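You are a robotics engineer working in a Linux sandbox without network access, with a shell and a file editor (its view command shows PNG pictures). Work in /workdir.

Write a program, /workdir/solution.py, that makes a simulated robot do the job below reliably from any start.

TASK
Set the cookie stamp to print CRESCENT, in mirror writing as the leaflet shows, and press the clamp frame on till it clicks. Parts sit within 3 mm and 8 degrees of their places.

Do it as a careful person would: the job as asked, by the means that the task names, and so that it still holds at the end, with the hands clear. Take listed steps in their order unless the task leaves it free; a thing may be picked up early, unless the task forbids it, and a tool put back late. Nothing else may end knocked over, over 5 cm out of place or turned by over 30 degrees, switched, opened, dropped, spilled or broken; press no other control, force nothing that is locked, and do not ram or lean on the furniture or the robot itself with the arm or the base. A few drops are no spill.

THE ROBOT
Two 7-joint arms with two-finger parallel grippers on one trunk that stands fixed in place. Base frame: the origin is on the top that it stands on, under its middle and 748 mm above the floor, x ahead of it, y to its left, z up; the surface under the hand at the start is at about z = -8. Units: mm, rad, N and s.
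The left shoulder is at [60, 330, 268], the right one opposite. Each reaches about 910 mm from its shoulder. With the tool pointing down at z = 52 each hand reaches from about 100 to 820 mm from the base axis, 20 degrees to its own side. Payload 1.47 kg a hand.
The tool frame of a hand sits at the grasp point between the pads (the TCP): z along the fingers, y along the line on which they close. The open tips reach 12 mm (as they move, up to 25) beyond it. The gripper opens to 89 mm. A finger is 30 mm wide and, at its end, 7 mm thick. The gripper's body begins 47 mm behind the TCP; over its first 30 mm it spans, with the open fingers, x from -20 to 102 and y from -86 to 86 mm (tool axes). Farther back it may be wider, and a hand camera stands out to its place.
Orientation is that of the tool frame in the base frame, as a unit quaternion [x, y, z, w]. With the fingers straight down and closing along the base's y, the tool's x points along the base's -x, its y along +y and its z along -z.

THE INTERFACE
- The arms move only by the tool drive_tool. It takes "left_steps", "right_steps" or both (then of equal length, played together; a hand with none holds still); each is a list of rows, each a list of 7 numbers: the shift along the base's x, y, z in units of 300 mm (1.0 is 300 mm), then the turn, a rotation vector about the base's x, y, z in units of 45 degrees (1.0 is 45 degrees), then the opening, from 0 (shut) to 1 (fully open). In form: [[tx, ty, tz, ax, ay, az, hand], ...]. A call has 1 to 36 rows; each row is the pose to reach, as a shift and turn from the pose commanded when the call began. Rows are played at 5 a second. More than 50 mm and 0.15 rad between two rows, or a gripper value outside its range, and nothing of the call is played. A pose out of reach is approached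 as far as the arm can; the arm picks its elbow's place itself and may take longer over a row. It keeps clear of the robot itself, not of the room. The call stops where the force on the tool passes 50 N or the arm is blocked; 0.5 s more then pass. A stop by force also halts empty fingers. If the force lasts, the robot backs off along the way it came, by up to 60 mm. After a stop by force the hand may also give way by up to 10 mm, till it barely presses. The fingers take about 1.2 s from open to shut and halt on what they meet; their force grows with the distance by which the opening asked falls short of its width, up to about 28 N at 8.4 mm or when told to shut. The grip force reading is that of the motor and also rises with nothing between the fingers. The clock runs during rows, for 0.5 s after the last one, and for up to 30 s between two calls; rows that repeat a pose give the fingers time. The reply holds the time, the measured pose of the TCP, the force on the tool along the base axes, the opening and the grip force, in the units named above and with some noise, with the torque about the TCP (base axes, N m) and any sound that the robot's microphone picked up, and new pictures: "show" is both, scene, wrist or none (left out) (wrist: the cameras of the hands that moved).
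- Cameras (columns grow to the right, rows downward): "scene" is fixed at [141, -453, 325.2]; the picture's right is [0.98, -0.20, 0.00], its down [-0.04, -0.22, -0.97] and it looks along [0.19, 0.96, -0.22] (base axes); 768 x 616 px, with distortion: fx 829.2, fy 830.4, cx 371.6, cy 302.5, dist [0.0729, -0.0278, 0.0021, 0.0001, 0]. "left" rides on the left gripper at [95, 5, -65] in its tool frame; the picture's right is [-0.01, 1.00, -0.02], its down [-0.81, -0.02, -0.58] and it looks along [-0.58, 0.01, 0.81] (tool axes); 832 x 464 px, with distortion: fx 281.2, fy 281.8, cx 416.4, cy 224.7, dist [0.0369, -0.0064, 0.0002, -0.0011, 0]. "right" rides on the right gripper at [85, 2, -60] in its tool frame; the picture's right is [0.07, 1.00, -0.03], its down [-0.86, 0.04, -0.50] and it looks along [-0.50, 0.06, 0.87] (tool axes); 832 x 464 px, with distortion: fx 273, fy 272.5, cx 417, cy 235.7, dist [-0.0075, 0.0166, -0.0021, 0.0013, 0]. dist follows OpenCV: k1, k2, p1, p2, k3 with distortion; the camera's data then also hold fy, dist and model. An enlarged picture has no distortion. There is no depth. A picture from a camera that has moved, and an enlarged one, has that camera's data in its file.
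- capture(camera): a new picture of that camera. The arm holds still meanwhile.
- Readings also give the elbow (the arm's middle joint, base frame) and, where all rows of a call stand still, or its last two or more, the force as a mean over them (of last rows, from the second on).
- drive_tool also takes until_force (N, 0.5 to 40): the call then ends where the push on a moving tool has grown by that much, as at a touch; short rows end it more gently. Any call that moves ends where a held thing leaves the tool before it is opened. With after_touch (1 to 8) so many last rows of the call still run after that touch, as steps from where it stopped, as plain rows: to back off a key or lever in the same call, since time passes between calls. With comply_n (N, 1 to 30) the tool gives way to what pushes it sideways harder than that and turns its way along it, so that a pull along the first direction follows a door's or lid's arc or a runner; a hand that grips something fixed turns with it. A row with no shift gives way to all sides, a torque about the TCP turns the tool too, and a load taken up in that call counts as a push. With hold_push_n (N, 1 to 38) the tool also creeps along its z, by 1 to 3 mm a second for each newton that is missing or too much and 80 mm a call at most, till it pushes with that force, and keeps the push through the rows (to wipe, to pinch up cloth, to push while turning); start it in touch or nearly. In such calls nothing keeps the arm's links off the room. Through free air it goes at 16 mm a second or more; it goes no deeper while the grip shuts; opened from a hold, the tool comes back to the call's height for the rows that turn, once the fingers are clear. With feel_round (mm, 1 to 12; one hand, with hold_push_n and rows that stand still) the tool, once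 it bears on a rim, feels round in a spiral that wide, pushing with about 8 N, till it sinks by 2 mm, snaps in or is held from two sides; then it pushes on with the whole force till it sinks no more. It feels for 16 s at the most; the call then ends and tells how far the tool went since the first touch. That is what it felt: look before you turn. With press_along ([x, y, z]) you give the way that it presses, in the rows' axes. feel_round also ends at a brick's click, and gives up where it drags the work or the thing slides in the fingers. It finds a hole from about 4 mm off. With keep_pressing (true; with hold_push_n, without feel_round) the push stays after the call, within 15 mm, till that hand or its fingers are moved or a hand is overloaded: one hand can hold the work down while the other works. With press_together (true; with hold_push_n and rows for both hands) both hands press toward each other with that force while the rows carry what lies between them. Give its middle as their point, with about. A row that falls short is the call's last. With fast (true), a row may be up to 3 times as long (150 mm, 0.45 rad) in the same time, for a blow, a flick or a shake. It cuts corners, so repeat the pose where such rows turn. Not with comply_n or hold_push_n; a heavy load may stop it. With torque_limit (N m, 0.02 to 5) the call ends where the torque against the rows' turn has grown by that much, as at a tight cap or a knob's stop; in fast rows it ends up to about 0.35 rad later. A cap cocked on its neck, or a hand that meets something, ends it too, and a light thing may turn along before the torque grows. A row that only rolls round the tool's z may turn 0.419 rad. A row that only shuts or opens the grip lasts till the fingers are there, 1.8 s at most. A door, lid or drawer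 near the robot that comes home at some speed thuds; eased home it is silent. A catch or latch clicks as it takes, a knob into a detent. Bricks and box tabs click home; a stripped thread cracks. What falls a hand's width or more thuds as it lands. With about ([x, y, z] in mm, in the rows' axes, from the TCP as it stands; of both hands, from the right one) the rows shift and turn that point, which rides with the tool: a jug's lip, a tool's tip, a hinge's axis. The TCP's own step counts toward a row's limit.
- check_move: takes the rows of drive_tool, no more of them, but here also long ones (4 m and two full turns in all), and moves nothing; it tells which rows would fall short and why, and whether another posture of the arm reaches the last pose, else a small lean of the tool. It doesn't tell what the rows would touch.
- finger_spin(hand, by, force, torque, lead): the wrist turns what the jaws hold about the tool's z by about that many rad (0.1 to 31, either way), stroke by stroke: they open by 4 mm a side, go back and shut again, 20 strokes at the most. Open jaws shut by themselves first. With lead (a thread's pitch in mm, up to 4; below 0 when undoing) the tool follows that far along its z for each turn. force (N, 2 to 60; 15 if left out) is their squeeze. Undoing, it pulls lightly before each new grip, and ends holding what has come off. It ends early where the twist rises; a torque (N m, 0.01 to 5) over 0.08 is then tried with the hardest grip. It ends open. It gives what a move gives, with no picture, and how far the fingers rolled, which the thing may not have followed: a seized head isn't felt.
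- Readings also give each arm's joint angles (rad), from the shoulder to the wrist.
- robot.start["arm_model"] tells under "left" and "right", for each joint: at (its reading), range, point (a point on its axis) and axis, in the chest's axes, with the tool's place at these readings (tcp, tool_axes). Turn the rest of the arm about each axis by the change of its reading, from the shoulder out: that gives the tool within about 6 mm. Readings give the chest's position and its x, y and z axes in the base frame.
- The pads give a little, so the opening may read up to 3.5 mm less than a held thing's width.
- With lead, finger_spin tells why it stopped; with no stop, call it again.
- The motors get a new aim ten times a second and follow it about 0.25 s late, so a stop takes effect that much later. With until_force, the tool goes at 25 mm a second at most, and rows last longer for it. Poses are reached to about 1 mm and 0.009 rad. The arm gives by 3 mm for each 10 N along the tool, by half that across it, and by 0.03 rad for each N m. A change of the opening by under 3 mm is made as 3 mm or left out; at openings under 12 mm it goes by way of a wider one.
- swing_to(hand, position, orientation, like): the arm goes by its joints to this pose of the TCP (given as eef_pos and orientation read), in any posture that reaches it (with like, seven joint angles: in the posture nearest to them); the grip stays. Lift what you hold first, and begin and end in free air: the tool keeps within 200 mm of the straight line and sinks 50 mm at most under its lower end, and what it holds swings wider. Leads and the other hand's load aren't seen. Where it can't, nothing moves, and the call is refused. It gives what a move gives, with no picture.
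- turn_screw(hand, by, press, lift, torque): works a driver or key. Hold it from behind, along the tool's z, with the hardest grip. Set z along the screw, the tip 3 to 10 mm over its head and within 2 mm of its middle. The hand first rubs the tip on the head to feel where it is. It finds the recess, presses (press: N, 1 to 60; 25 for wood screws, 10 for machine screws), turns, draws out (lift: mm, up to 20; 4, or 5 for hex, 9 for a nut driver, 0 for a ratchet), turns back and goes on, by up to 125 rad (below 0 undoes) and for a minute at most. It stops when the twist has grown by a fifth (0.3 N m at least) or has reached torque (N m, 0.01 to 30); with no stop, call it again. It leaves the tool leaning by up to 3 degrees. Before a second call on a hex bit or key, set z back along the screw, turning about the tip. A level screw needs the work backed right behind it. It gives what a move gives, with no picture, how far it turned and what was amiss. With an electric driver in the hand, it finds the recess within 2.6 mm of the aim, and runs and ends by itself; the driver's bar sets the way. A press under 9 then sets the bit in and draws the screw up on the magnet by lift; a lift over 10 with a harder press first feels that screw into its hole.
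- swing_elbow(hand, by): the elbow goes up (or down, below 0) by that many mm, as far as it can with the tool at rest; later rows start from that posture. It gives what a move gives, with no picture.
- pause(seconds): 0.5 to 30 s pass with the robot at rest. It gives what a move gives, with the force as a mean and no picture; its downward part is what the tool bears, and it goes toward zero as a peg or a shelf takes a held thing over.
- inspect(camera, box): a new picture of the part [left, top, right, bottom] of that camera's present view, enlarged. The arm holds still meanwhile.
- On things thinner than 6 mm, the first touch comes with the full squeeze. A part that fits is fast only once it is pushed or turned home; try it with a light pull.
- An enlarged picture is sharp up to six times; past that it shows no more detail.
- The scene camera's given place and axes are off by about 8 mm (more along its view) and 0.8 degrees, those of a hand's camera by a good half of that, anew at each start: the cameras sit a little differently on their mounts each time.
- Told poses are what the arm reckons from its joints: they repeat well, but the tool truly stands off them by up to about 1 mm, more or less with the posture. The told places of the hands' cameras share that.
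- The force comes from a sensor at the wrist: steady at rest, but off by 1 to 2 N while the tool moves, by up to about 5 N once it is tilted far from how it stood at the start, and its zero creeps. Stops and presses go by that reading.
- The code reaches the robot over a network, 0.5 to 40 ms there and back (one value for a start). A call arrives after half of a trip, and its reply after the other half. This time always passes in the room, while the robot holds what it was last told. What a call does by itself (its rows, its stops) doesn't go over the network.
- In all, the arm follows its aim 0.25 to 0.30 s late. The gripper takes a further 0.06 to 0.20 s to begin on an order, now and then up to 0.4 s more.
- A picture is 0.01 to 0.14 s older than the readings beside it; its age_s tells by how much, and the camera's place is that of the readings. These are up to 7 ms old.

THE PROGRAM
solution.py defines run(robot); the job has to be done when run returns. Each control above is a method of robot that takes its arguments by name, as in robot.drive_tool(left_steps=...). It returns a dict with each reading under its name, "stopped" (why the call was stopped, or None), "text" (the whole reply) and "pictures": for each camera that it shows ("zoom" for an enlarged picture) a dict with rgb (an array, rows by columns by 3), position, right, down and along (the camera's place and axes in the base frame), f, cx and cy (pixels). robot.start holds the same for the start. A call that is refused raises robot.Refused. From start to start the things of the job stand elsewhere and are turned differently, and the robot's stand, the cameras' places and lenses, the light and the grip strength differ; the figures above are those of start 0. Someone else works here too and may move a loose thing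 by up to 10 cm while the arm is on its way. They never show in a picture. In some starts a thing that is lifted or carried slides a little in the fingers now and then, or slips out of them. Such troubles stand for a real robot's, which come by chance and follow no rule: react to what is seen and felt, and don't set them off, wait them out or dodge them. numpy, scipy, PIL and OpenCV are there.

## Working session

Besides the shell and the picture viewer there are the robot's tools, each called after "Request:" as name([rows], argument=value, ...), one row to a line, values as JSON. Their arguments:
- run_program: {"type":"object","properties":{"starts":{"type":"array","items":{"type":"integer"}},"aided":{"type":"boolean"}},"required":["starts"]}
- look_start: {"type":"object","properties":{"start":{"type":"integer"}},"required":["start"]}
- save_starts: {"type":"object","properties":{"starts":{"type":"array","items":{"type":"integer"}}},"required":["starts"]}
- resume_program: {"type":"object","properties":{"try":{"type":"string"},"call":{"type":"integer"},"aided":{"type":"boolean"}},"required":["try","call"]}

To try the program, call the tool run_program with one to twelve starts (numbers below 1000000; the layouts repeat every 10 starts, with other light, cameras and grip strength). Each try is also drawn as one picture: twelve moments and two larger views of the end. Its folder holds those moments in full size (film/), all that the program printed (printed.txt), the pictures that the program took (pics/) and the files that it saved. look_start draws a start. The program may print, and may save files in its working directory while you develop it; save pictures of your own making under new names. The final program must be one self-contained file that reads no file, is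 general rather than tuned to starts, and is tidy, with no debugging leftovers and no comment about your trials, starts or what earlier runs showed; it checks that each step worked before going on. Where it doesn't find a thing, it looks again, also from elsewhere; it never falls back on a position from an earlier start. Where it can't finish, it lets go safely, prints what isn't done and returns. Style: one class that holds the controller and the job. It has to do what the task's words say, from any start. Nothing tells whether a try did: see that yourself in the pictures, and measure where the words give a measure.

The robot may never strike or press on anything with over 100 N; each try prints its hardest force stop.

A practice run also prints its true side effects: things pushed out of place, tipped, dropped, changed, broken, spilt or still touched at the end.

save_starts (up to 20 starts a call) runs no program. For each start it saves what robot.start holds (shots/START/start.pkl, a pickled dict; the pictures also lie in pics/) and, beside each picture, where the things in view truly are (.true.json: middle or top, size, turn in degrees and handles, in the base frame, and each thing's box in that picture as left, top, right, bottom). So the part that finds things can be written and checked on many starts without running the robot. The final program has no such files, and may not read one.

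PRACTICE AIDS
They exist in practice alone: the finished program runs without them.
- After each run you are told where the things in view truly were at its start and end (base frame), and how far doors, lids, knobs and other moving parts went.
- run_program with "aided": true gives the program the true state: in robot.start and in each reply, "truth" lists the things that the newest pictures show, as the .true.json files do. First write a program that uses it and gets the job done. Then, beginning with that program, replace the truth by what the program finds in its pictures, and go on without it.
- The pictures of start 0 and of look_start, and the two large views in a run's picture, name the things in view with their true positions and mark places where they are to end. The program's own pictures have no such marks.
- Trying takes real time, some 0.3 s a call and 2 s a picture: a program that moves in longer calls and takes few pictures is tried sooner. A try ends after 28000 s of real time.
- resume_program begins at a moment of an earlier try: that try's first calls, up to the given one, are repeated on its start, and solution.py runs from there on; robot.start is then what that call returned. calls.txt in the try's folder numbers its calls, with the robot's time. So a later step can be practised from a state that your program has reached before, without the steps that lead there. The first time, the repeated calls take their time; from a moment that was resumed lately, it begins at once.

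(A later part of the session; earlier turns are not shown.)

View /workdir/v/m.png

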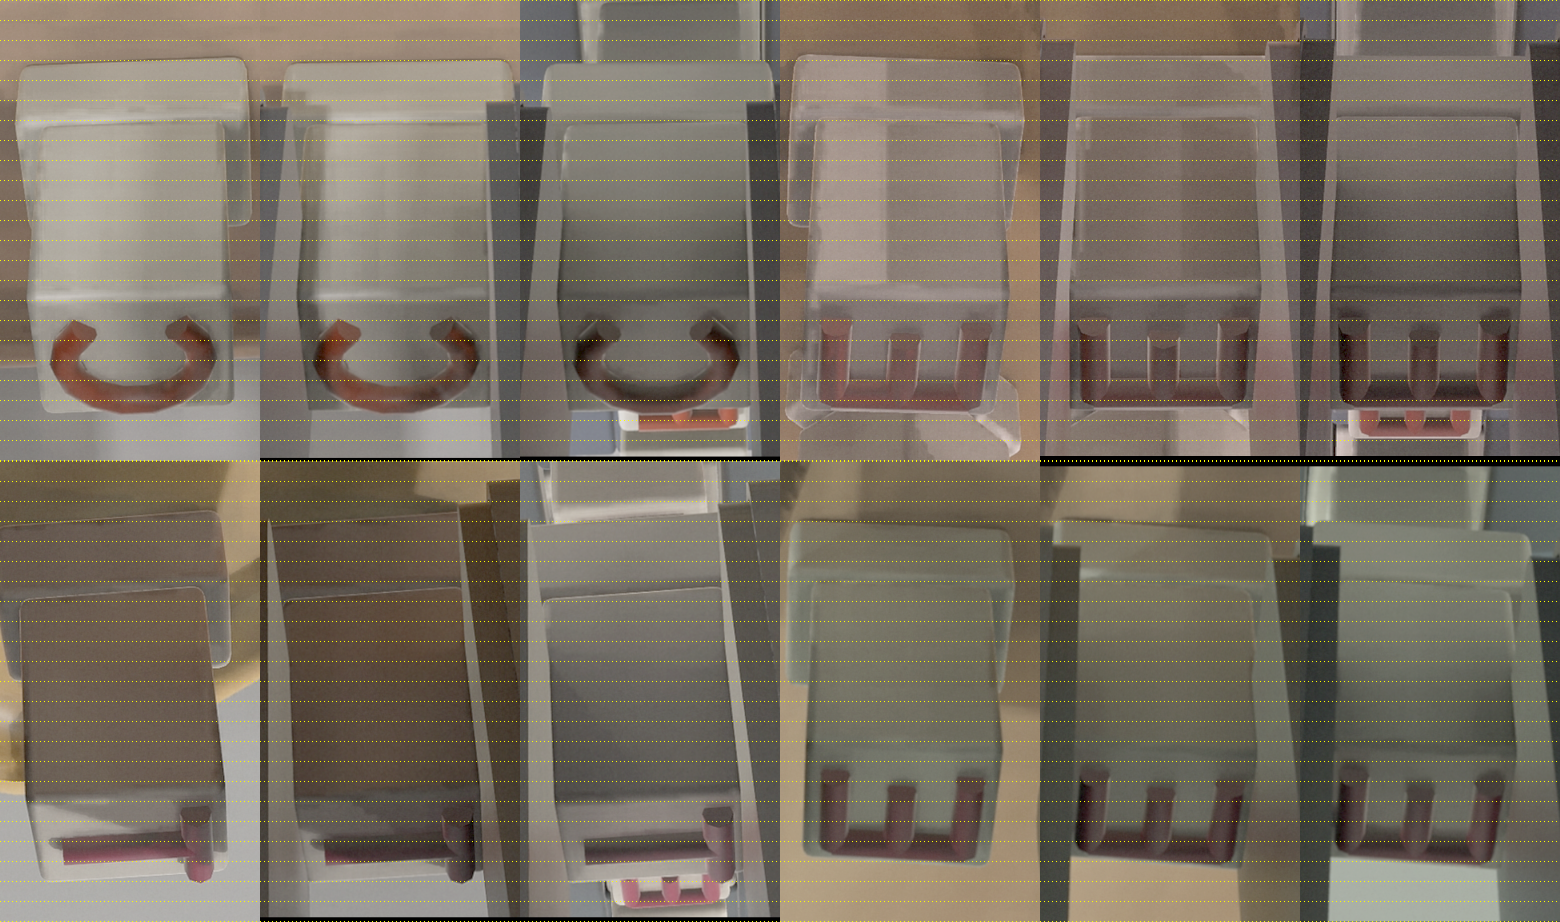

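```bash
cd /workdir && ls && cat p1_vision.py
```

```text
B.pkl
B2.pkl
CAL.pkl
TR.pkl
X.pkl
base.py
build.py
dev.py
dimfit.py
dump.py
ed.py
g0.py
items.py
kin.py
kk.py
mont.py
p1_vision.py
p2_arm.py
p3_job.py
p9_dbg.py
pics
runs
shots
show.py
solution.py
start0
t1.py
t10.py
t11.py
t12.py
t13.py
t14.py
t15.py
t2.py
t3.py
t4.py
t5.py
t6.py
t7.py
t8.py
t9.py
v
x_cal.py
"""Sets the cookie stamp to CRESCENT in mirror writing and presses the clamp frame on.

The left hand does the job, guided by its own camera. Lengths are in mm and angles in rad.
A pose is a 4x4 matrix in the base frame. The kit's shapes are given for a stamp 160 mm long;
its true size is measured, and the poses of its parts carry that scale.
"""
import cv2
import numpy as np
from scipy.ndimage import gaussian_filter1d, map_coordinates
from scipy.optimize import least_squares
from scipy.spatial.transform import Rotation

WORD = "CRESCENT"
X, Y, Z = np.eye(3)

# Stamp: origin in the middle of its top, x away from the yellow end, y toward the letters' heads.
STAMP_HALF = (80.1, 20.5)
STAMP_OVER_TABLE = 43.0
MARK_LENGTH = 11.4
POCKET_PITCH = 17.5
POCKET_HALF = (7.2, 9.45)
POCKET_DEPTH = 6.5
HOLDER_HALF = (93.0, 29.0)
HOLDER_TOP = -18.0
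# Letter block: origin in the middle of its sole, y toward the letter's head.
FOOT_HALF = (6.7, 9.27)
FOOT_HEIGHT = 6.8
BODY_HALF = (6.7, 7.2)
BLOCK_HEIGHT = 24.4
STROKE_HEIGHT = 25.0
STROKE_RADIUS = 0.93
# Clamp frame: origin in the middle of its underside; its outline is that of the stamp.
FRAME_HEIGHT = 12.3
WINDOW_HALF = (68.65, 8.0)
TRAY_FLOOR = 4.1
LEAFLET_LEAN = 0.52
OPEN = 88.7
PAD_HALF = 15.0
WORK_AREA = ((60, 480), (-80, 700))

# The strokes of the mirrored letters, as seen from above.
GLYPHS = {
    "C": [[(-3.55, 3.55), (-2.1, 4.55), (-0.2, 4.9), (1.6, 4.45), (3, 3.3), (3.9, 1.8), (4.25, 0),
           (3.9, -1.8), (3, -3.3), (1.6, -4.45), (-0.2, -4.9), (-2.1, -4.55), (-3.55, -3.55)]],
    "R": [[(3.8, -5), (3.8, 4.9), (-1.2, 4.9), (-2.5, 4.45), (-3.35, 3.65), (-3.7, 2.35), (-3.4, 1.1),
           (-2.55, 0.25), (-1.2, -0.2), (3.8, -0.2)], [(-0.15, -0.2), (-3.9, -4.9)]],
    "E": [[(-3.8, 4.95), (3.7, 4.95), (3.7, -4.95), (-3.8, -4.95)], [(3.7, 0), (-2.4, 0)]],
    "S": [[(-3.5, 3.4), (-1.9, 4.65), (0.3, 4.95), (2.5, 4.35), (3.7, 3.1), (3.55, 1.45), (1.95, 0.4),
           (-1.95, -0.4), (-3.55, -1.45), (-3.7, -3.1), (-2.5, -4.35), (-0.3, -4.95), (1.9, -4.65), (3.5, -3.4)]],
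    "N": [[(3.8, -5), (3.8, 5), (-3.8, -5), (-3.8, 5)]],
    "T": [[(-4.5, 4.9), (4.5, 4.9)], [(0, 4.9), (0, -5)]],
    "A": [[(-4.2, -5), (0, 5), (4.2, -5)], [(-2.8, -1.8), (2.8, -1.8)]],
    "L": [[(3.7, 5), (3.7, -4.95), (-3.8, -4.95)]],
}

# What falls off across an edge; LIGHT may also rise. LIT and TEAL edges also show where a top meets its wall.
LIGHT, LIT, DARK, YELLOW, TEAL, RED = range(6)


# ---------------------------------------------------------------- poses

def unit(v):
    return v / np.linalg.norm(v, axis=-1, keepdims=True)


def wrap(angle):
    return (angle + np.pi) % (2 * np.pi) - np.pi


def pose(place=(0, 0, 0), turn=(0, 0, 0), scale=1.0):
    matrix = np.eye(4)
    matrix[:3, :3] = Rotation.from_rotvec(turn).as_matrix() * scale
    matrix[:3, 3] = place
    return matrix


def apply(matrix, points):
    return np.asarray(points, float) @ matrix[:3, :3].T + matrix[:3, 3]


def rigid(matrix):
    """The pose without its scale."""
    return matrix @ pose(scale=1 / np.linalg.norm(matrix[:3, 0]))


def heading(matrix):
    return np.arctan2(matrix[1, 0], matrix[0, 0])


def distance(one, other):
    """How far apart two poses are, seen from above."""
    return np.linalg.norm((one - other)[:2, 3])


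def change_to(start, end):
    """The shift and turn, in the base's axes, that lead from one pose to another."""
    turn = Rotation.from_matrix(rigid(end)[:3, :3] @ rigid(start)[:3, :3].T)
    return np.r_[end[:3, 3] - start[:3, 3], turn.as_rotvec()]


def hand_down(place, yaw, lean=0.0):
    """A tool pose with the fingers down and the camera toward yaw; lean steepens its view."""
    return pose(place, Z * yaw) @ pose(turn=X * np.pi) @ pose(turn=Y * lean)


# ---------------------------------------------------------------- shapes

def rim(a, b, face, other_face, radius, colour, spacing):
    """Samples of a rounded edge, one per row: axis point, direction, both faces, radius, colour."""
    count = max(1, round(np.linalg.norm(b - a) / spacing))
    points = a + np.outer((np.arange(count) + 0.5) / count, b - a)
    return np.c_[points, np.tile(np.r_[unit(b - a), face, other_face, radius, colour], (count, 1))]


def box(half, low, high, radius, colour, spacing, x=0.0, hollow=False):
    """The edges of a box, or of a window through a plate."""
    middle = np.array([x, 0, (low + high) / 2])
    outward = np.array([-1, -1, 1]) if hollow else np.ones(3)
    inner = np.r_[half, (high - low) / 2] - radius * outward
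    edges = [(X, Y, Z), (Y, Z, X)] if hollow else [(X, Y, Z), (Y, Z, X), (Z, X, Y)]
    return np.vstack([rim(middle + (a + b - along) * inner, middle + (a + b + along) * inner,
                          a * outward, b * outward, radius, colour, spacing)
                      for along, u, v in edges for a in (u, -u) for b in (v, -v)])


def strokes(letter):
    """Both flanks of a letter's raised strokes."""
    flanks = []
    for stroke in GLYPHS[letter]:
        points = np.c_[stroke, np.full(len(stroke), STROKE_HEIGHT)]
            side = unit(np.cross(Z, b - a))
            flanks += [rim(a, b, s, s, STROKE_RADIUS, RED, 0.5) for s in (side, -side)]
    return np.vstack(flanks)


def glyph(letter):
    """The flanks of the strokes, except where another stroke joins or comes close."""
    flanks = strokes(letter)
    beside = flanks[:, :3] + 1.6 * STROKE_RADIUS * flanks[:, 6:9]
    room = np.linalg.norm(beside[:, None] - flanks[:, :3], axis=2).min(axis=1)
    return flanks[room > 1.5 * STROKE_RADIUS]


def corners(half, low, high):
    return np.array([(x * half[0], y * half[1], z) for x in (-1, 1) for y in (-1, 1) for z in (low, high)])


def pocket_x(index):
    return ((len(WORD) - 1) / 2 - index) * POCKET_PITCH


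def stamp_shape(first_empty=0):
    """The outline of the stamp's top and the rims of its empty pockets."""
    edges = np.vstack([box(STAMP_HALF, -POCKET_DEPTH, 0, 1.0, DARK, 2.5)]
                      + [box(POCKET_HALF, -POCKET_DEPTH, 0, 0.75, LIT, 2.5, pocket_x(i), hollow=True)
                         for i in range(first_empty, len(WORD))])
    return edges[edges[:, 2] > -1.01]


def frame_shape():
    """The outline of the frame's top and of its window."""
    edges = np.vstack([box(STAMP_HALF, 0, FRAME_HEIGHT, 0.7, TEAL, 1.5),
                       box(WINDOW_HALF, 0, FRAME_HEIGHT, 0.7, TEAL, 1.5, hollow=True)])
    return edges[edges[:, 2] > FRAME_HEIGHT - 0.71]


def block_shape(letter):
    """The letter and the block's edges, but for those where the foot and the body meet."""
    foot = box(FOOT_HALF, 0, FOOT_HEIGHT, 0.7, LIGHT, 0.6)
    body = box(BODY_HALF, FOOT_HEIGHT, BLOCK_HEIGHT, 0.7, LIGHT, 0.6)
    return np.vstack([glyph(letter), foot[(foot[:, 2] < 3) | (np.abs(foot[:, 1]) > BODY_HALF[1] + 0.5)],
                      body[body[:, 2] > FOOT_HEIGHT + 2]])


# ---------------------------------------------------------------- pictures

def colour_maps(rgb):
    """How light, dark, yellow, teal and red each pixel is; a clear edge is a step of about 1."""
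    r, g, b = cv2.split(cv2.GaussianBlur(rgb.astype(np.float32), (0, 0), 0.8) / 64)
    light = (r + g + b) / 3 + 0.01
    norm = light + 0.2
    return [light, light, -light, (np.minimum(r, g) - b) / norm,
            2 * (np.minimum(g, b) - r) / norm, 1.5 * (r - g - np.abs(g - b)) / norm]


def pixels(view, points):
    local = apply(np.linalg.inv(view["camera"]), points)
    return view["centre"] + view["f"] * local[..., :2] / np.maximum(local[..., 2:], 1.0)


def sample(view, colour, points):
    """A colour map's values where these points show; NaN outside the picture."""
    uv = pixels(view, points)
    return map_coordinates(view["maps"][colour], [uv[..., 1], uv[..., 0]], order=1, cval=np.nan)


def without(view, bodies):
    """The view with what these bodies hide blanked out; each is given by points round it."""
    blank = np.zeros_like(view["maps"][LIGHT])
    for points in bodies:
        cv2.fillConvexPoly(blank, cv2.convexHull(np.int32(pixels(view, points).round())), np.nan)
    return {**view, "maps": [values + blank for values in view["maps"]]}


def on_level(view, uv, z):
    """The points at height z that show at these pixels."""
    uv = (np.asarray(uv) - view["centre"]) / view["f"]
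    rays = uv @ view["camera"][:3, :2].T + view["camera"][:3, 2]
    eye = view["camera"][:3, 3]
    return eye + rays * (z - eye[2]) / np.minimum(rays[..., 2:], -1e-3)


def blobs(view, colour, level, z, smallest, largest):
    """The patches of a colour that cover so many square mm at height z, each as its points."""
    count, labels, stats, _ = cv2.connectedComponentsWithStats(np.uint8(view["maps"][colour] > level))
    for i in range(1, count):
        left, top, width, height, area = stats[i]
        if area >= 12:
            rows, columns = np.nonzero(labels[top:top + height, left:left + width] == i)
            uv = np.c_[columns + left, rows + top]
            a, b, c = on_level(view, uv.mean(axis=0) + [[0, 0], [1, 0], [0, 1]], z)
            if smallest < area * np.linalg.norm(np.cross(b - a, c - a)) < largest:
                yield on_level(view, uv, z)


def outline(shape, eye):
    """Where the rounded edges show from the eye: points, directions across, and which do show."""
    axis, along, face, other_face = (shape[:, i:i + 3] for i in (0, 3, 6, 9))
    corner, lit = unit(face + other_face), np.isin(shape[:, 13], (LIT, TEAL))
    out = unit(np.cross(along, axis - eye))
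    out *= np.sign(np.sum(out * np.where(lit[:, None], corner * (X + Y), corner), axis=1))[:, None]
    grazed = np.minimum(np.sum(out * face, axis=1), np.sum(out * other_face, axis=1)) > 0
    shading_line = unit(corner * (1, 1, 0.22))
    return axis + np.where(grazed[:, None], out, shading_line) * shape[:, 12:13], out, grazed | lit


def trace(view, shape, where, reach):
    """Seeks the shape's outline within reach mm of where it should show.

    Gives the outline's points (in the shape's axes), the normals of the planes of sight in
    which they were found (in the camera's axes), and how many points were sought.
    """
    eye = apply(np.linalg.inv(where), view["camera"][:3, 3])
    points, out, shows = outline(shape, eye)
    step = 0.5 * np.median(np.linalg.norm(points - eye, axis=1)) / view["f"]
    offsets = step * np.arange(-round(reach / step) - 5, round(reach / step) + 6)
    across = apply(where, points[:, None] + out[:, None] * offsets[:, None])
    values = np.full(across.shape[:2], np.nan)
    for colour in np.unique(shape[:, 13]):
        chosen = shows & (shape[:, 13] == colour)
        values[chosen] = sample(view, int(colour), across[chosen])
    sought = np.isfinite(values).all(axis=1)
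    fall = -gaussian_filter1d(np.nan_to_num(values), 1.5, axis=1, order=1, mode="nearest")
    fall = np.where(shape[:, 13:] == LIGHT, np.abs(fall), fall)
    best = 1 + np.argmax((fall * np.exp(-0.7 * (offsets / offsets[-1]) ** 2))[:, 1:-1], axis=1)
    rows = np.arange(len(shape))
    for _ in range(2):
        uphill = np.argmax([fall[rows, best + i] for i in (-1, 0, 1)], axis=0) - 1
        best = np.clip(best + uphill, 1, len(offsets) - 2)
    before, peak, after = (fall[rows, best + i] for i in (-1, 0, 1))
    found = sought & (peak > 0.007) & (peak > np.maximum(before, after))
    between = 0.5 * (after - before) / np.maximum(2 * peak - before - after, 1e-9)
    seen = points + out * (offsets[best] + step * between)[:, None]
    normals = np.cross(shape[:, 3:6], seen - eye) @ where[:3, :3].T @ view["camera"][:3, :3]
    return points[found], unit(normals[found]), int(sought.sum())


def misfit(camera, where, traced):
    """By how many mm the traced points miss their planes of sight."""
    points, normals, _ = traced
    return np.sum(apply(np.linalg.inv(camera) @ where, points) * normals, axis=1)


def fit(views, shape, guess, slack, reaches):
    """Refines a pose that is known to within slack (three shifts and three turns in its own axes).

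    Gives the pose and the share of the outline that was found in its place.
    """
    def varied(change):
        return guess @ pose(*(change * slack).reshape(2, 3))

    def misses(change):
        return np.concatenate([misfit(v["camera"], varied(change), t) for v, t in zip(views, traces)])

    change = np.zeros(6)
    for reach in reaches:
        traces = [trace(view, shape, varied(change), reach) for view in views]
        tolerance = max(0.1, reach / 5)
        change = least_squares(lambda c: np.r_[softened(misses(c) / tolerance), 2 * c], change).x
    fitting = np.sum(np.abs(misses(change)) < 2.5 * tolerance)
    return varied(change), fitting / max(30, sum(t[2] for t in traces))


def softened(errors):
    """Errors rescaled so that their squares give little weight to outliers."""
    return np.sign(errors) * np.sqrt(np.log1p(errors ** 2))


def support(view, shape, guesses, width):
    """For each of many similar poses, how much of the shape's outline shows within width mm of it."""
    guesses = np.asarray(guesses)
    eye = apply(np.linalg.inv(guesses[len(guesses) // 2]), view["camera"][:3, 3])
    points, out, shows = outline(shape, eye)
    total = 0
    for colour in np.unique(shape[:, 13]):
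        chosen = shows & (shape[:, 13] == colour)
        inside, outside = (sample(view, int(colour), (points + side * out)[chosen]
                                  @ guesses[:, :3, :3].transpose(0, 2, 1) + guesses[:, None, :3, 3])
                           for side in (-width, width))
        total += np.nansum(np.tanh((inside - outside) / 0.12), axis=1)
    return total / shows.sum()


def find_stamp(view, z):
    """The best fitting row of pockets beside a yellow mark at about height z, and how well it fits."""
    shape = stamp_shape()
    to_middle = pose(X * (STAMP_HALF[0] - MARK_LENGTH / 2))
    variants = np.array([pose((x, y, 0), scale=size) @ to_middle for size in np.arange(0.84, 1.17, 0.012)
                         for x in (-3, -1.5, 0, 1.5) for y in (-1.5, 0, 1.5)])
    yaws = np.radians(np.arange(0, 360, 1.0))
    best = None, 0.0
    for patch in blobs(view, YELLOW, 0.7 * np.percentile(view["maps"][YELLOW], 99.98), z, 70, 700):
        mark = np.median(patch, axis=0)
        if mark[0] > WORK_AREA[0][1]:
            continue
        rays = [pose(mark, Z * yaw) for yaw in yaws]
        rays.sort(key=lambda ray: -support(view, shape[::3], ray @ variants[7::12], 1.5).max())
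        scores = np.array([support(view, shape, ray @ variants, 1.0) for ray in rays[:8]])
        if scores.max() > 0.2:
            ray, variant = np.unravel_index(scores.argmax(), scores.shape)
            found = fit([view], shape, rays[ray] @ variants[variant], (9, 9, 9, 0.01, 0.01, 0.1), (2.5, 1.5, 1.2))
            best = max(best, found, key=lambda f: f[1])
    return best


def read_letter(view, middle, size):
    """Matches the glyphs to the red patch round a point: how well the best does, its letter and its block's pose."""
    grid = np.mgrid[-6:6.1:0.6, -6.6:6.7:0.6].reshape(2, -1).T
    grid = np.c_[grid, np.full(len(grid), STROKE_HEIGHT)]
    turns = np.array([pose(middle, Z * yaw, size) for yaw in np.radians(np.arange(0, 360, 5))])
    matches = []
    for letter in GLYPHS:
        to_stroke = np.linalg.norm(grid[:, None, :2] - strokes(letter)[:, :2], axis=2).min(axis=1)
        ink = 1 / (1 + (to_stroke / STROKE_RADIUS) ** 4)
        poses = turns @ pose(-np.average(grid, axis=0, weights=ink))
        red = sample(view, RED, grid @ poses[:, :3, :3].transpose(0, 2, 1) + poses[:, None, :3, 3])
        red = np.fmax(red, 0) + 1e-6 * ink[::-1]
        scores = unit(red - red.mean(axis=1, keepdims=True)) @ unit(ink - ink.mean())
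        matches.append((scores.max(), letter, poses[scores.argmax()]))
    return max(matches, key=lambda match: match[0])


def find_blocks(view, floor, size):
    """The letter blocks that stand at about this height, as (letter, pose)."""
    patches = [patch for level in (0.3, 0.5, 0.8)
               for patch in blobs(view, RED, level, floor + STROKE_HEIGHT * size, 12, 130)]
    blocks = []
    for score, letter, where in sorted((read_letter(view, patch.mean(axis=0), size) for patch in patches
                                        if 6 < np.ptp(patch, axis=0).max() < 19), key=lambda match: -match[0]):
        if score > 0.7 and all(distance(where, other) > 10 for _, other in blocks):
            blocks.append((letter, where))
            SC.append(score) #DBG
    return blocks
SC = [] #DBG


def find_frames(view, floor, size):
    """The teal plates with a window that lie at about this height, as (pose, share of the outline found)."""
    for level in np.percentile(view["maps"][TEAL], 99.8) * np.array([0.5, 0.75]):
        for patch in blobs(view, TEAL, level, floor + FRAME_HEIGHT * size, 2500, 11000):
            middle, (a, b), angle = cv2.minAreaRect(np.float32(patch[:, :2]))
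            if abs(max(a, b) - 2 * STAMP_HALF[0] * size) < 25:
                guess = pose((*middle, floor), Z * np.radians(angle + 90 * (b > a)), size)
                yield fit([view], frame_shape(), guess, (9, 9, 0.5, 0.002, 0.002, 0.1), (7, 4, 2.5, 2))


def find_line(view, origin, headings, distances, span, rating):
    """The best rated line on the table, as a point on it and its normal (away from origin)."""
    best = -np.inf, None, None
    for angle in headings:
        normal = np.array([np.cos(angle), np.sin(angle), 0])
        lines = origin + normal * distances[:, None, None] + np.cross(Z, normal) * span[:, None]
        scores = np.nan_to_num(rating(lambda colour, off: sample(view, colour, lines + normal * off))).mean(axis=1)
        best = max(best, (scores.max(), origin + normal * distances[scores.argmax()], normal), key=lambda b: b[0])
    print("line", best) #DBG
    return best[1:]


def find_bounds(view, origin):
    """The side wall and the leaning leaflet, each as a point and a normal toward the free room."""
    def wall_foot(look):
        return np.clip(np.minimum(look(LIGHT, -12), look(LIGHT, 16)) / look(LIGHT, 0) - 1, -0.4, 0.4) \
            - np.abs(look(YELLOW, -12) - look(YELLOW, 16))

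    def sheet_edge(look):
        step = np.minimum(look(LIGHT, 3), look(LIGHT, 22)) / np.maximum(look(LIGHT, -3), look(LIGHT, -14))
        return np.clip(step - 1, 0, 0.2) * (np.abs(look(YELLOW, -14) - look(YELLOW, 22)) < 0.08)

    wall = find_line(view, origin, np.radians(np.arange(60, 120, 0.5)), np.arange(130, 420, 1.5),
                     np.arange(-150, 150, 6), wall_foot)
    edge, away = find_line(view, origin, np.radians(np.arange(-40, 40, 0.5)), np.arange(90, 340, 1.5),
                           np.arange(-300, 240, 8), sheet_edge)
    return [(wall[0], -wall[1]), (edge, Z * np.sin(LEAFLET_LEAN) - away * np.cos(LEAFLET_LEAN))]
```

```bash
cd /workdir && cat p2_arm.py
```

```text
# ---------------------------------------------------------------- arm model

def arm_frames(model, joints):
    """For each posture: the tool's pose, a point on each joint's axis, and these axes."""
    joints = np.atleast_2d(joints)
    turns = (joints - model["at"])[:, :, None] * model["axis"]
    turns = Rotation.from_rotvec(turns.reshape(-1, 3)).as_matrix().reshape(-1, 7, 3, 3)
    turn, shift, points, axes = np.tile(np.eye(3), (len(joints), 1, 1)), model["chest"], [], []
    for i, point in enumerate(model["point"]):
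        points.append(turn @ point + shift)
        axes.append(turn @ model["axis"][i])
        turn = turn @ turns[:, i]
        shift = points[-1] - turn @ point
    tools = np.tile(np.eye(4), (len(joints), 1, 1))
    tools[:, :3, :3], tools[:, :3, 3] = turn @ model["tool_axes"].T, turn @ model["tcp"] + shift
    return tools, np.stack(points, axis=1), np.stack(axes, axis=1)


def solve_arm(model, goal, seeds):
    """The postures, one from each seed that leads to one, that put the tool at the goal."""
    joints = np.array(seeds, float)
    for _ in range(22):
        tools, points, axes = arm_frames(model, joints)
        error = np.c_[(goal[:3, 3] - tools[:, :3, 3]) / 300,
                      Rotation.from_matrix(goal[:3, :3] @ tools[:, :3, :3].transpose(0, 2, 1)).as_rotvec()]
        effect = np.concatenate([np.cross(axes, tools[:, None, :3, 3] - points) / 300, axes], axis=2)
        step = (effect @ np.linalg.solve(effect.transpose(0, 2, 1) @ effect + 1e-3 * np.eye(6),
                                         error[..., None]))[..., 0]
        joints += step / np.maximum(1, 2 * np.abs(step).max(axis=1, keepdims=True))
    return wrap(joints[np.abs(error).max(axis=1) < 1e-3])


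def joint_room(model, joints):
    """How far each posture stays from the nearest end of a joint's range."""
    return np.minimum(joints - model["range"][:, 0], model["range"][:, 1] - joints).min(axis=-1)


def tip_reach(opening):
    """How far the finger tips reach beyond the TCP; their links are 55 mm long."""
    return np.sqrt(55 ** 2 - (opening / 2 - 8.85) ** 2) - 30.3


def finger_points(opening):
    """For each finger, points all over its pad and the pad's backing, in tool axes."""
    pad = np.mgrid[-PAD_HALF:PAD_HALF:11j, 0:7:3j, -24:0:7j].reshape(3, -1).T
    backing = np.mgrid[-8.5:8.5:7j, 10:13.5:2j, -48:-8:9j].reshape(3, -1).T
    finger = np.vstack([pad, backing]) + (0, opening / 2, tip_reach(opening))
    return np.array([finger, finger * (1, -1, 1)])


def hand_balls(opening):
    """Balls (x, y, z, radius in tool axes) that enclose the fingers' links, the body and the camera."""
    side = [(x, 32, -130, 21) for x in (-18, 18)] + [(x, 37, -62, 16) for x in (-9, 9)]
    side += [(0, 45 + 0.36 * opening, -48, 12), (0, 42, -162, 14), (93, 5, -77, 21)]
    side += [(-43, 7, z, 14) for z in (-84, -102)]
    side += [(x, opening / 2 + 7, tip_reach(opening), 0) for x in (-PAD_HALF, PAD_HALF)]
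    return np.vstack([side, np.multiply(side, (1, -1, 1, 1))])


def arm_balls(points, axes):
    """Middles and radii of balls that enclose the elbow, the forearm and the wrist."""
    elbow, wrist, hinge, forearm, knuckle = points[:, 3], points[:, 5], axes[:, 3], axes[:, 4], axes[:, 5]
    middles = [elbow + 85 * hinge, elbow - 55 * hinge, wrist + 230 * forearm + 85 * hinge,
               wrist + 230 * forearm - 10 * hinge, wrist + 90 * forearm - 55 * knuckle,
               wrist - 55 * knuckle, wrist + 10 * knuckle]
    return np.stack(middles, axis=1), np.full(len(middles), 47.0)


def camera_pose(picture):
    matrix = np.eye(4)
    matrix[:3] = np.c_[picture["right"], picture["down"], picture["along"], picture["position"]]
    return matrix


class CookieStampJob:
    """The controller and the job. A step that can't be done raises RuntimeError."""

    def __init__(self, robot):
        self.robot = robot
        self.reading = robot.start
        self.aim = self.tool                 # the commanded pose
        self.opening = OPEN                  # the commanded opening
        self.model = {name: np.array(value, float) for name, value in robot.start["arm_model"]["left"].items()}
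        self.model["chest"] = np.array(robot.start["chest position"])
        self.model["range"][3, 1], self.model["range"][5, 0] = 3.1, -1.05   # beyond, the arm meets itself
        self.lens = robot.start["pictures"]["left"]
        self.mount = np.linalg.inv(self.tool) @ camera_pose(self.lens)
        self.correction = np.eye(4)          # from the camera's told pose to its true one
        self.random = np.random.default_rng(0)
        self.bounds = []                     # the wall and the leaflet
        self.stamp = None
        self.size = 1.0
        self.blocks = []                     # the loose letter blocks, as (letter, pose)
        self.frame = None
        self.filled = 0                      # how many pockets hold their letter
        self.load = np.zeros((0, 4))         # balls round what the hand holds

    # ------------------------------------------------------------ state

    @property
    def tool(self):
        return pose(self.reading["left_eef_pos"], Rotation.from_quat(self.reading["left_orientation"]).as_rotvec())

    @property
    def joints(self):
        return np.array(self.reading["left_joint angles"])

    @property
    def table(self):
        return self.stamp[2, 3] - STAMP_OVER_TABLE * self.size

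    @property
    def skyline(self):
        """The height of the tallest thing that the hand passes over."""
        return self.stamp[2, 3] + (BLOCK_HEIGHT + STROKE_RADIUS - POCKET_DEPTH) * self.size

    # ------------------------------------------------------------ moving

    def drive(self, goal, step=30.0, rest=0, **options):
        """Moves the tool straight to a pose. Tells why it stopped short, or None."""
        change = change_to(self.aim, goal)
        count = max(np.linalg.norm(change[:3]) / step, np.linalg.norm(change[3:]) / 0.12, 1)
        count = min(int(np.ceil(count)), 36 - rest)
        shares = np.minimum(np.arange(1, count + rest + 1) / count, 1)
        rows = [np.r_[s * change[:3] / 300, s * change[3:] / (np.pi / 4), self.opening / OPEN].tolist() for s in shares]
        self.reading = self.robot.drive_tool(left_steps=rows, **options)
        self.aim = self.tool if self.reading["stopped"] else goal
        self.note("drive", goal) #DBG
        return self.reading["stopped"]

    def grip(self, opening):
        self.opening = opening
        self.drive(self.aim)

    def room(self, joints, opening, floor):
        """For each posture, the least gap between the arm, hand or load and what stands around."""
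        tools, points, axes = arm_frames(self.model, joints)
        carried = np.vstack([hand_balls(opening), self.load])
        hand = carried[:, :3] @ tools[:, :3, :3].transpose(0, 2, 1) + tools[:, None, :3, 3]
        links, thickness = arm_balls(points, axes)
        middles, radii = np.concatenate([hand, links], axis=1), np.r_[carried[:, 3], thickness + 12]
        gaps = [(middles - point) @ normal - radii for point, normal in self.bounds]
        gaps.append(middles[..., 2] - radii - floor)
        gaps.append(np.linalg.norm(middles[..., :2], axis=2) - radii - 55)
        gaps.append(np.linalg.norm((hand - points[:, :1])[..., :2], axis=2) - carried[:, 3] - 58)
        return np.concatenate(gaps, axis=1).min(axis=1)

    def postures(self, goal, opening, near, flipped=None):
        """The clear postures for a tool pose and what each costs from the posture near, best first.

        With the wrist flipped, the hand hangs on the shoulder's side of it and reaches closer in.
        """
        seeds = self.random.uniform((-1.6, -1, -1.6, 1.8, -3, -1.2, -3), (1.6, 0.5, 1.6, 3, 3, 1.2, 3), (160, 7))
        joints = solve_arm(self.model, goal, np.vstack([seeds, near + self.random.normal(0, 0.2, (20, 7))]))
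        joints = joints[(joint_room(self.model, joints) > 0.15) & (np.abs(joints[:, [0, 2]]).max(axis=1) < 2.2)]
        if flipped is not None:
            joints = joints[(joints[:, 5] < 0) == flipped]
        if not len(joints):
            return joints, np.zeros(0)
        room = self.room(joints, opening, -np.inf)
        cost = (np.linalg.norm((joints - near) * (1, 1, 1, 1, 1.5, 1, 0.3), axis=1) + 3 * joints[:, 1] ** 2
                + np.maximum(0, 40 - room) / 12 + 6 * np.maximum(0, 0.35 - joint_room(self.model, joints)))
        order = [i for i in np.argsort(cost) if room[i] > 6 and abs(joints[i, 1]) < 1.3]
        return joints[order], cost[order]

    def find_way(self, end):
        """Postures that lead from here to the posture end, clear of everything; None if there are none."""
        start, width = self.joints, self.reading["left_width"]
        shares = np.linspace(0, 1, 21)[:, None]
        bends = self.random.normal(0, 1, (300, 7)) * np.linspace(0, 0.6, 300)[:, None] * (1, 1, 1, 1, 1, 1, 2)
        ways = start + shares * (end - start) + np.sin(np.pi * shares) * bends[:, None]
        room = self.room(ways.reshape(-1, 7), width, self.skyline - 16).reshape(len(ways), -1)
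        needed = np.minimum(20, np.minimum(room[0, 0] + 30 * shares, room[0, -1] + 30 * shares[::-1]) - 3)[:, 0]
        clear = (room >= needed).all(axis=1) & (joint_room(self.model, ways[:, 2:]) > 0.08).all(axis=1)
        if not clear.any():
            return None
        ways, bends = ways[clear], bends[clear]
        tracks = arm_frames(self.model, ways.reshape(-1, 7))[0][:, :3, 3].reshape(len(ways), -1, 3)
        lengths = np.linalg.norm(np.diff(tracks, axis=1), axis=2).sum(axis=1)
        best = np.argmin(lengths + 300 * np.linalg.norm(bends, axis=1))
        simple = not bends[best].any() and np.abs(end - start)[:6].max() < 1
        return ways[best][-1:] if simple else ways[best][5::5]

    def travel(self, goal, flipped=None, like=None):
        """Brings the tool to a pose above the skyline, with the elbow kept off the wall, if there is a way."""
        self.rise()
        ends, _ = self.postures(goal, self.reading["left_width"], self.joints if like is None else like, flipped)
        for end in ends[[i for i in (0, 1, 3, 6, 10, 16, 25) if i < len(ends)]]:
            way = self.find_way(end)
            if way is not None and all(self.swing(joints) for joints in way):
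                return True
            print("  no way to", end.round(2), way is None) #DBG
        return False

    def swing(self, joints):
        goal = arm_frames(self.model, joints)[0][0]
        try:
            self.reading = self.robot.swing_to(hand="left", position=goal[:3, 3].tolist(), like=joints.tolist(),
                                               orientation=Rotation.from_matrix(goal[:3, :3]).as_quat().tolist())
        except self.robot.Refused:
            print("  refused", joints.round(2), goal[:3, 3].round(), sys.exc_info()[1]) #DBG
            return False
        self.aim = self.tool if self.reading["stopped"] else goal
        self.note("swing %s off %.2f" % (joints.round(2), np.abs(joints - self.joints).max()), goal) #DBG
        if self.reading["stopped"]:
            raise RuntimeError(self.reading["stopped"])
        return True

    def lifted(self, tool):
        """The tool pose, raised till the hand and its load are above the skyline."""
        balls = np.vstack([hand_balls(self.reading["left_width"]), self.load])
        lowest = (apply(tool, balls[:, :3])[:, 2] - balls[:, 3]).min()
        return pose(Z * max(0, self.skyline + 10 - lowest)) @ tool

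    def rise(self):
        goal = self.lifted(self.aim)
        if goal[2, 3] > self.aim[2, 3] + 2:
            self.drive(goal, step=15)

    # ------------------------------------------------------------ looking

    def look(self, points=None):
        """A picture from the hand's camera, enlarged as far as these points still fit in it."""
        low, high = np.zeros(2), np.array(self.lens["rgb"].shape[1::-1], float)
        if points is not None:
            local = apply(np.linalg.inv(self.tool @ self.mount @ self.correction), points)
            local = np.clip(local / np.maximum(local[:, 2:], 1), -1.6, 1.6)
            lens = np.array([[self.lens["f"], 0, self.lens["cx"]], [0, self.lens["f"], self.lens["cy"]], Z])
            uv = cv2.projectPoints(local, np.zeros(3), np.zeros(3), lens, self.lens.get("dist"))[0][:, 0]
            uv = np.clip(uv, low, high)
            span = high * np.clip((np.ptp(uv, axis=0) / high).max(), 1 / 6, 1)
            low = np.clip((uv.min(axis=0) + uv.max(axis=0) - span) / 2, 0, high - span)
            high = low + span
        self.reading = {**self.reading, **self.robot.pause(seconds=0.5)}
        picture = self.robot.inspect(camera="left", box=[round(v) for v in (*low, *high)])["pictures"]["zoom"]
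        told = camera_pose(picture)
        self.keep(picture) #DBG
        return {"told": told, "camera": told @ self.correction, "f": picture["f"],
                "centre": np.array([picture["cx"], picture["cy"]]), "maps": colour_maps(picture["rgb"]),
                "fingers": apply(self.tool, finger_points(self.reading["left_width"]))}

    def look_at(self, where, half, height=0.0):
        """A picture of a box round a pose."""
        return self.look(apply(where, corners(half, 0, height)))
```

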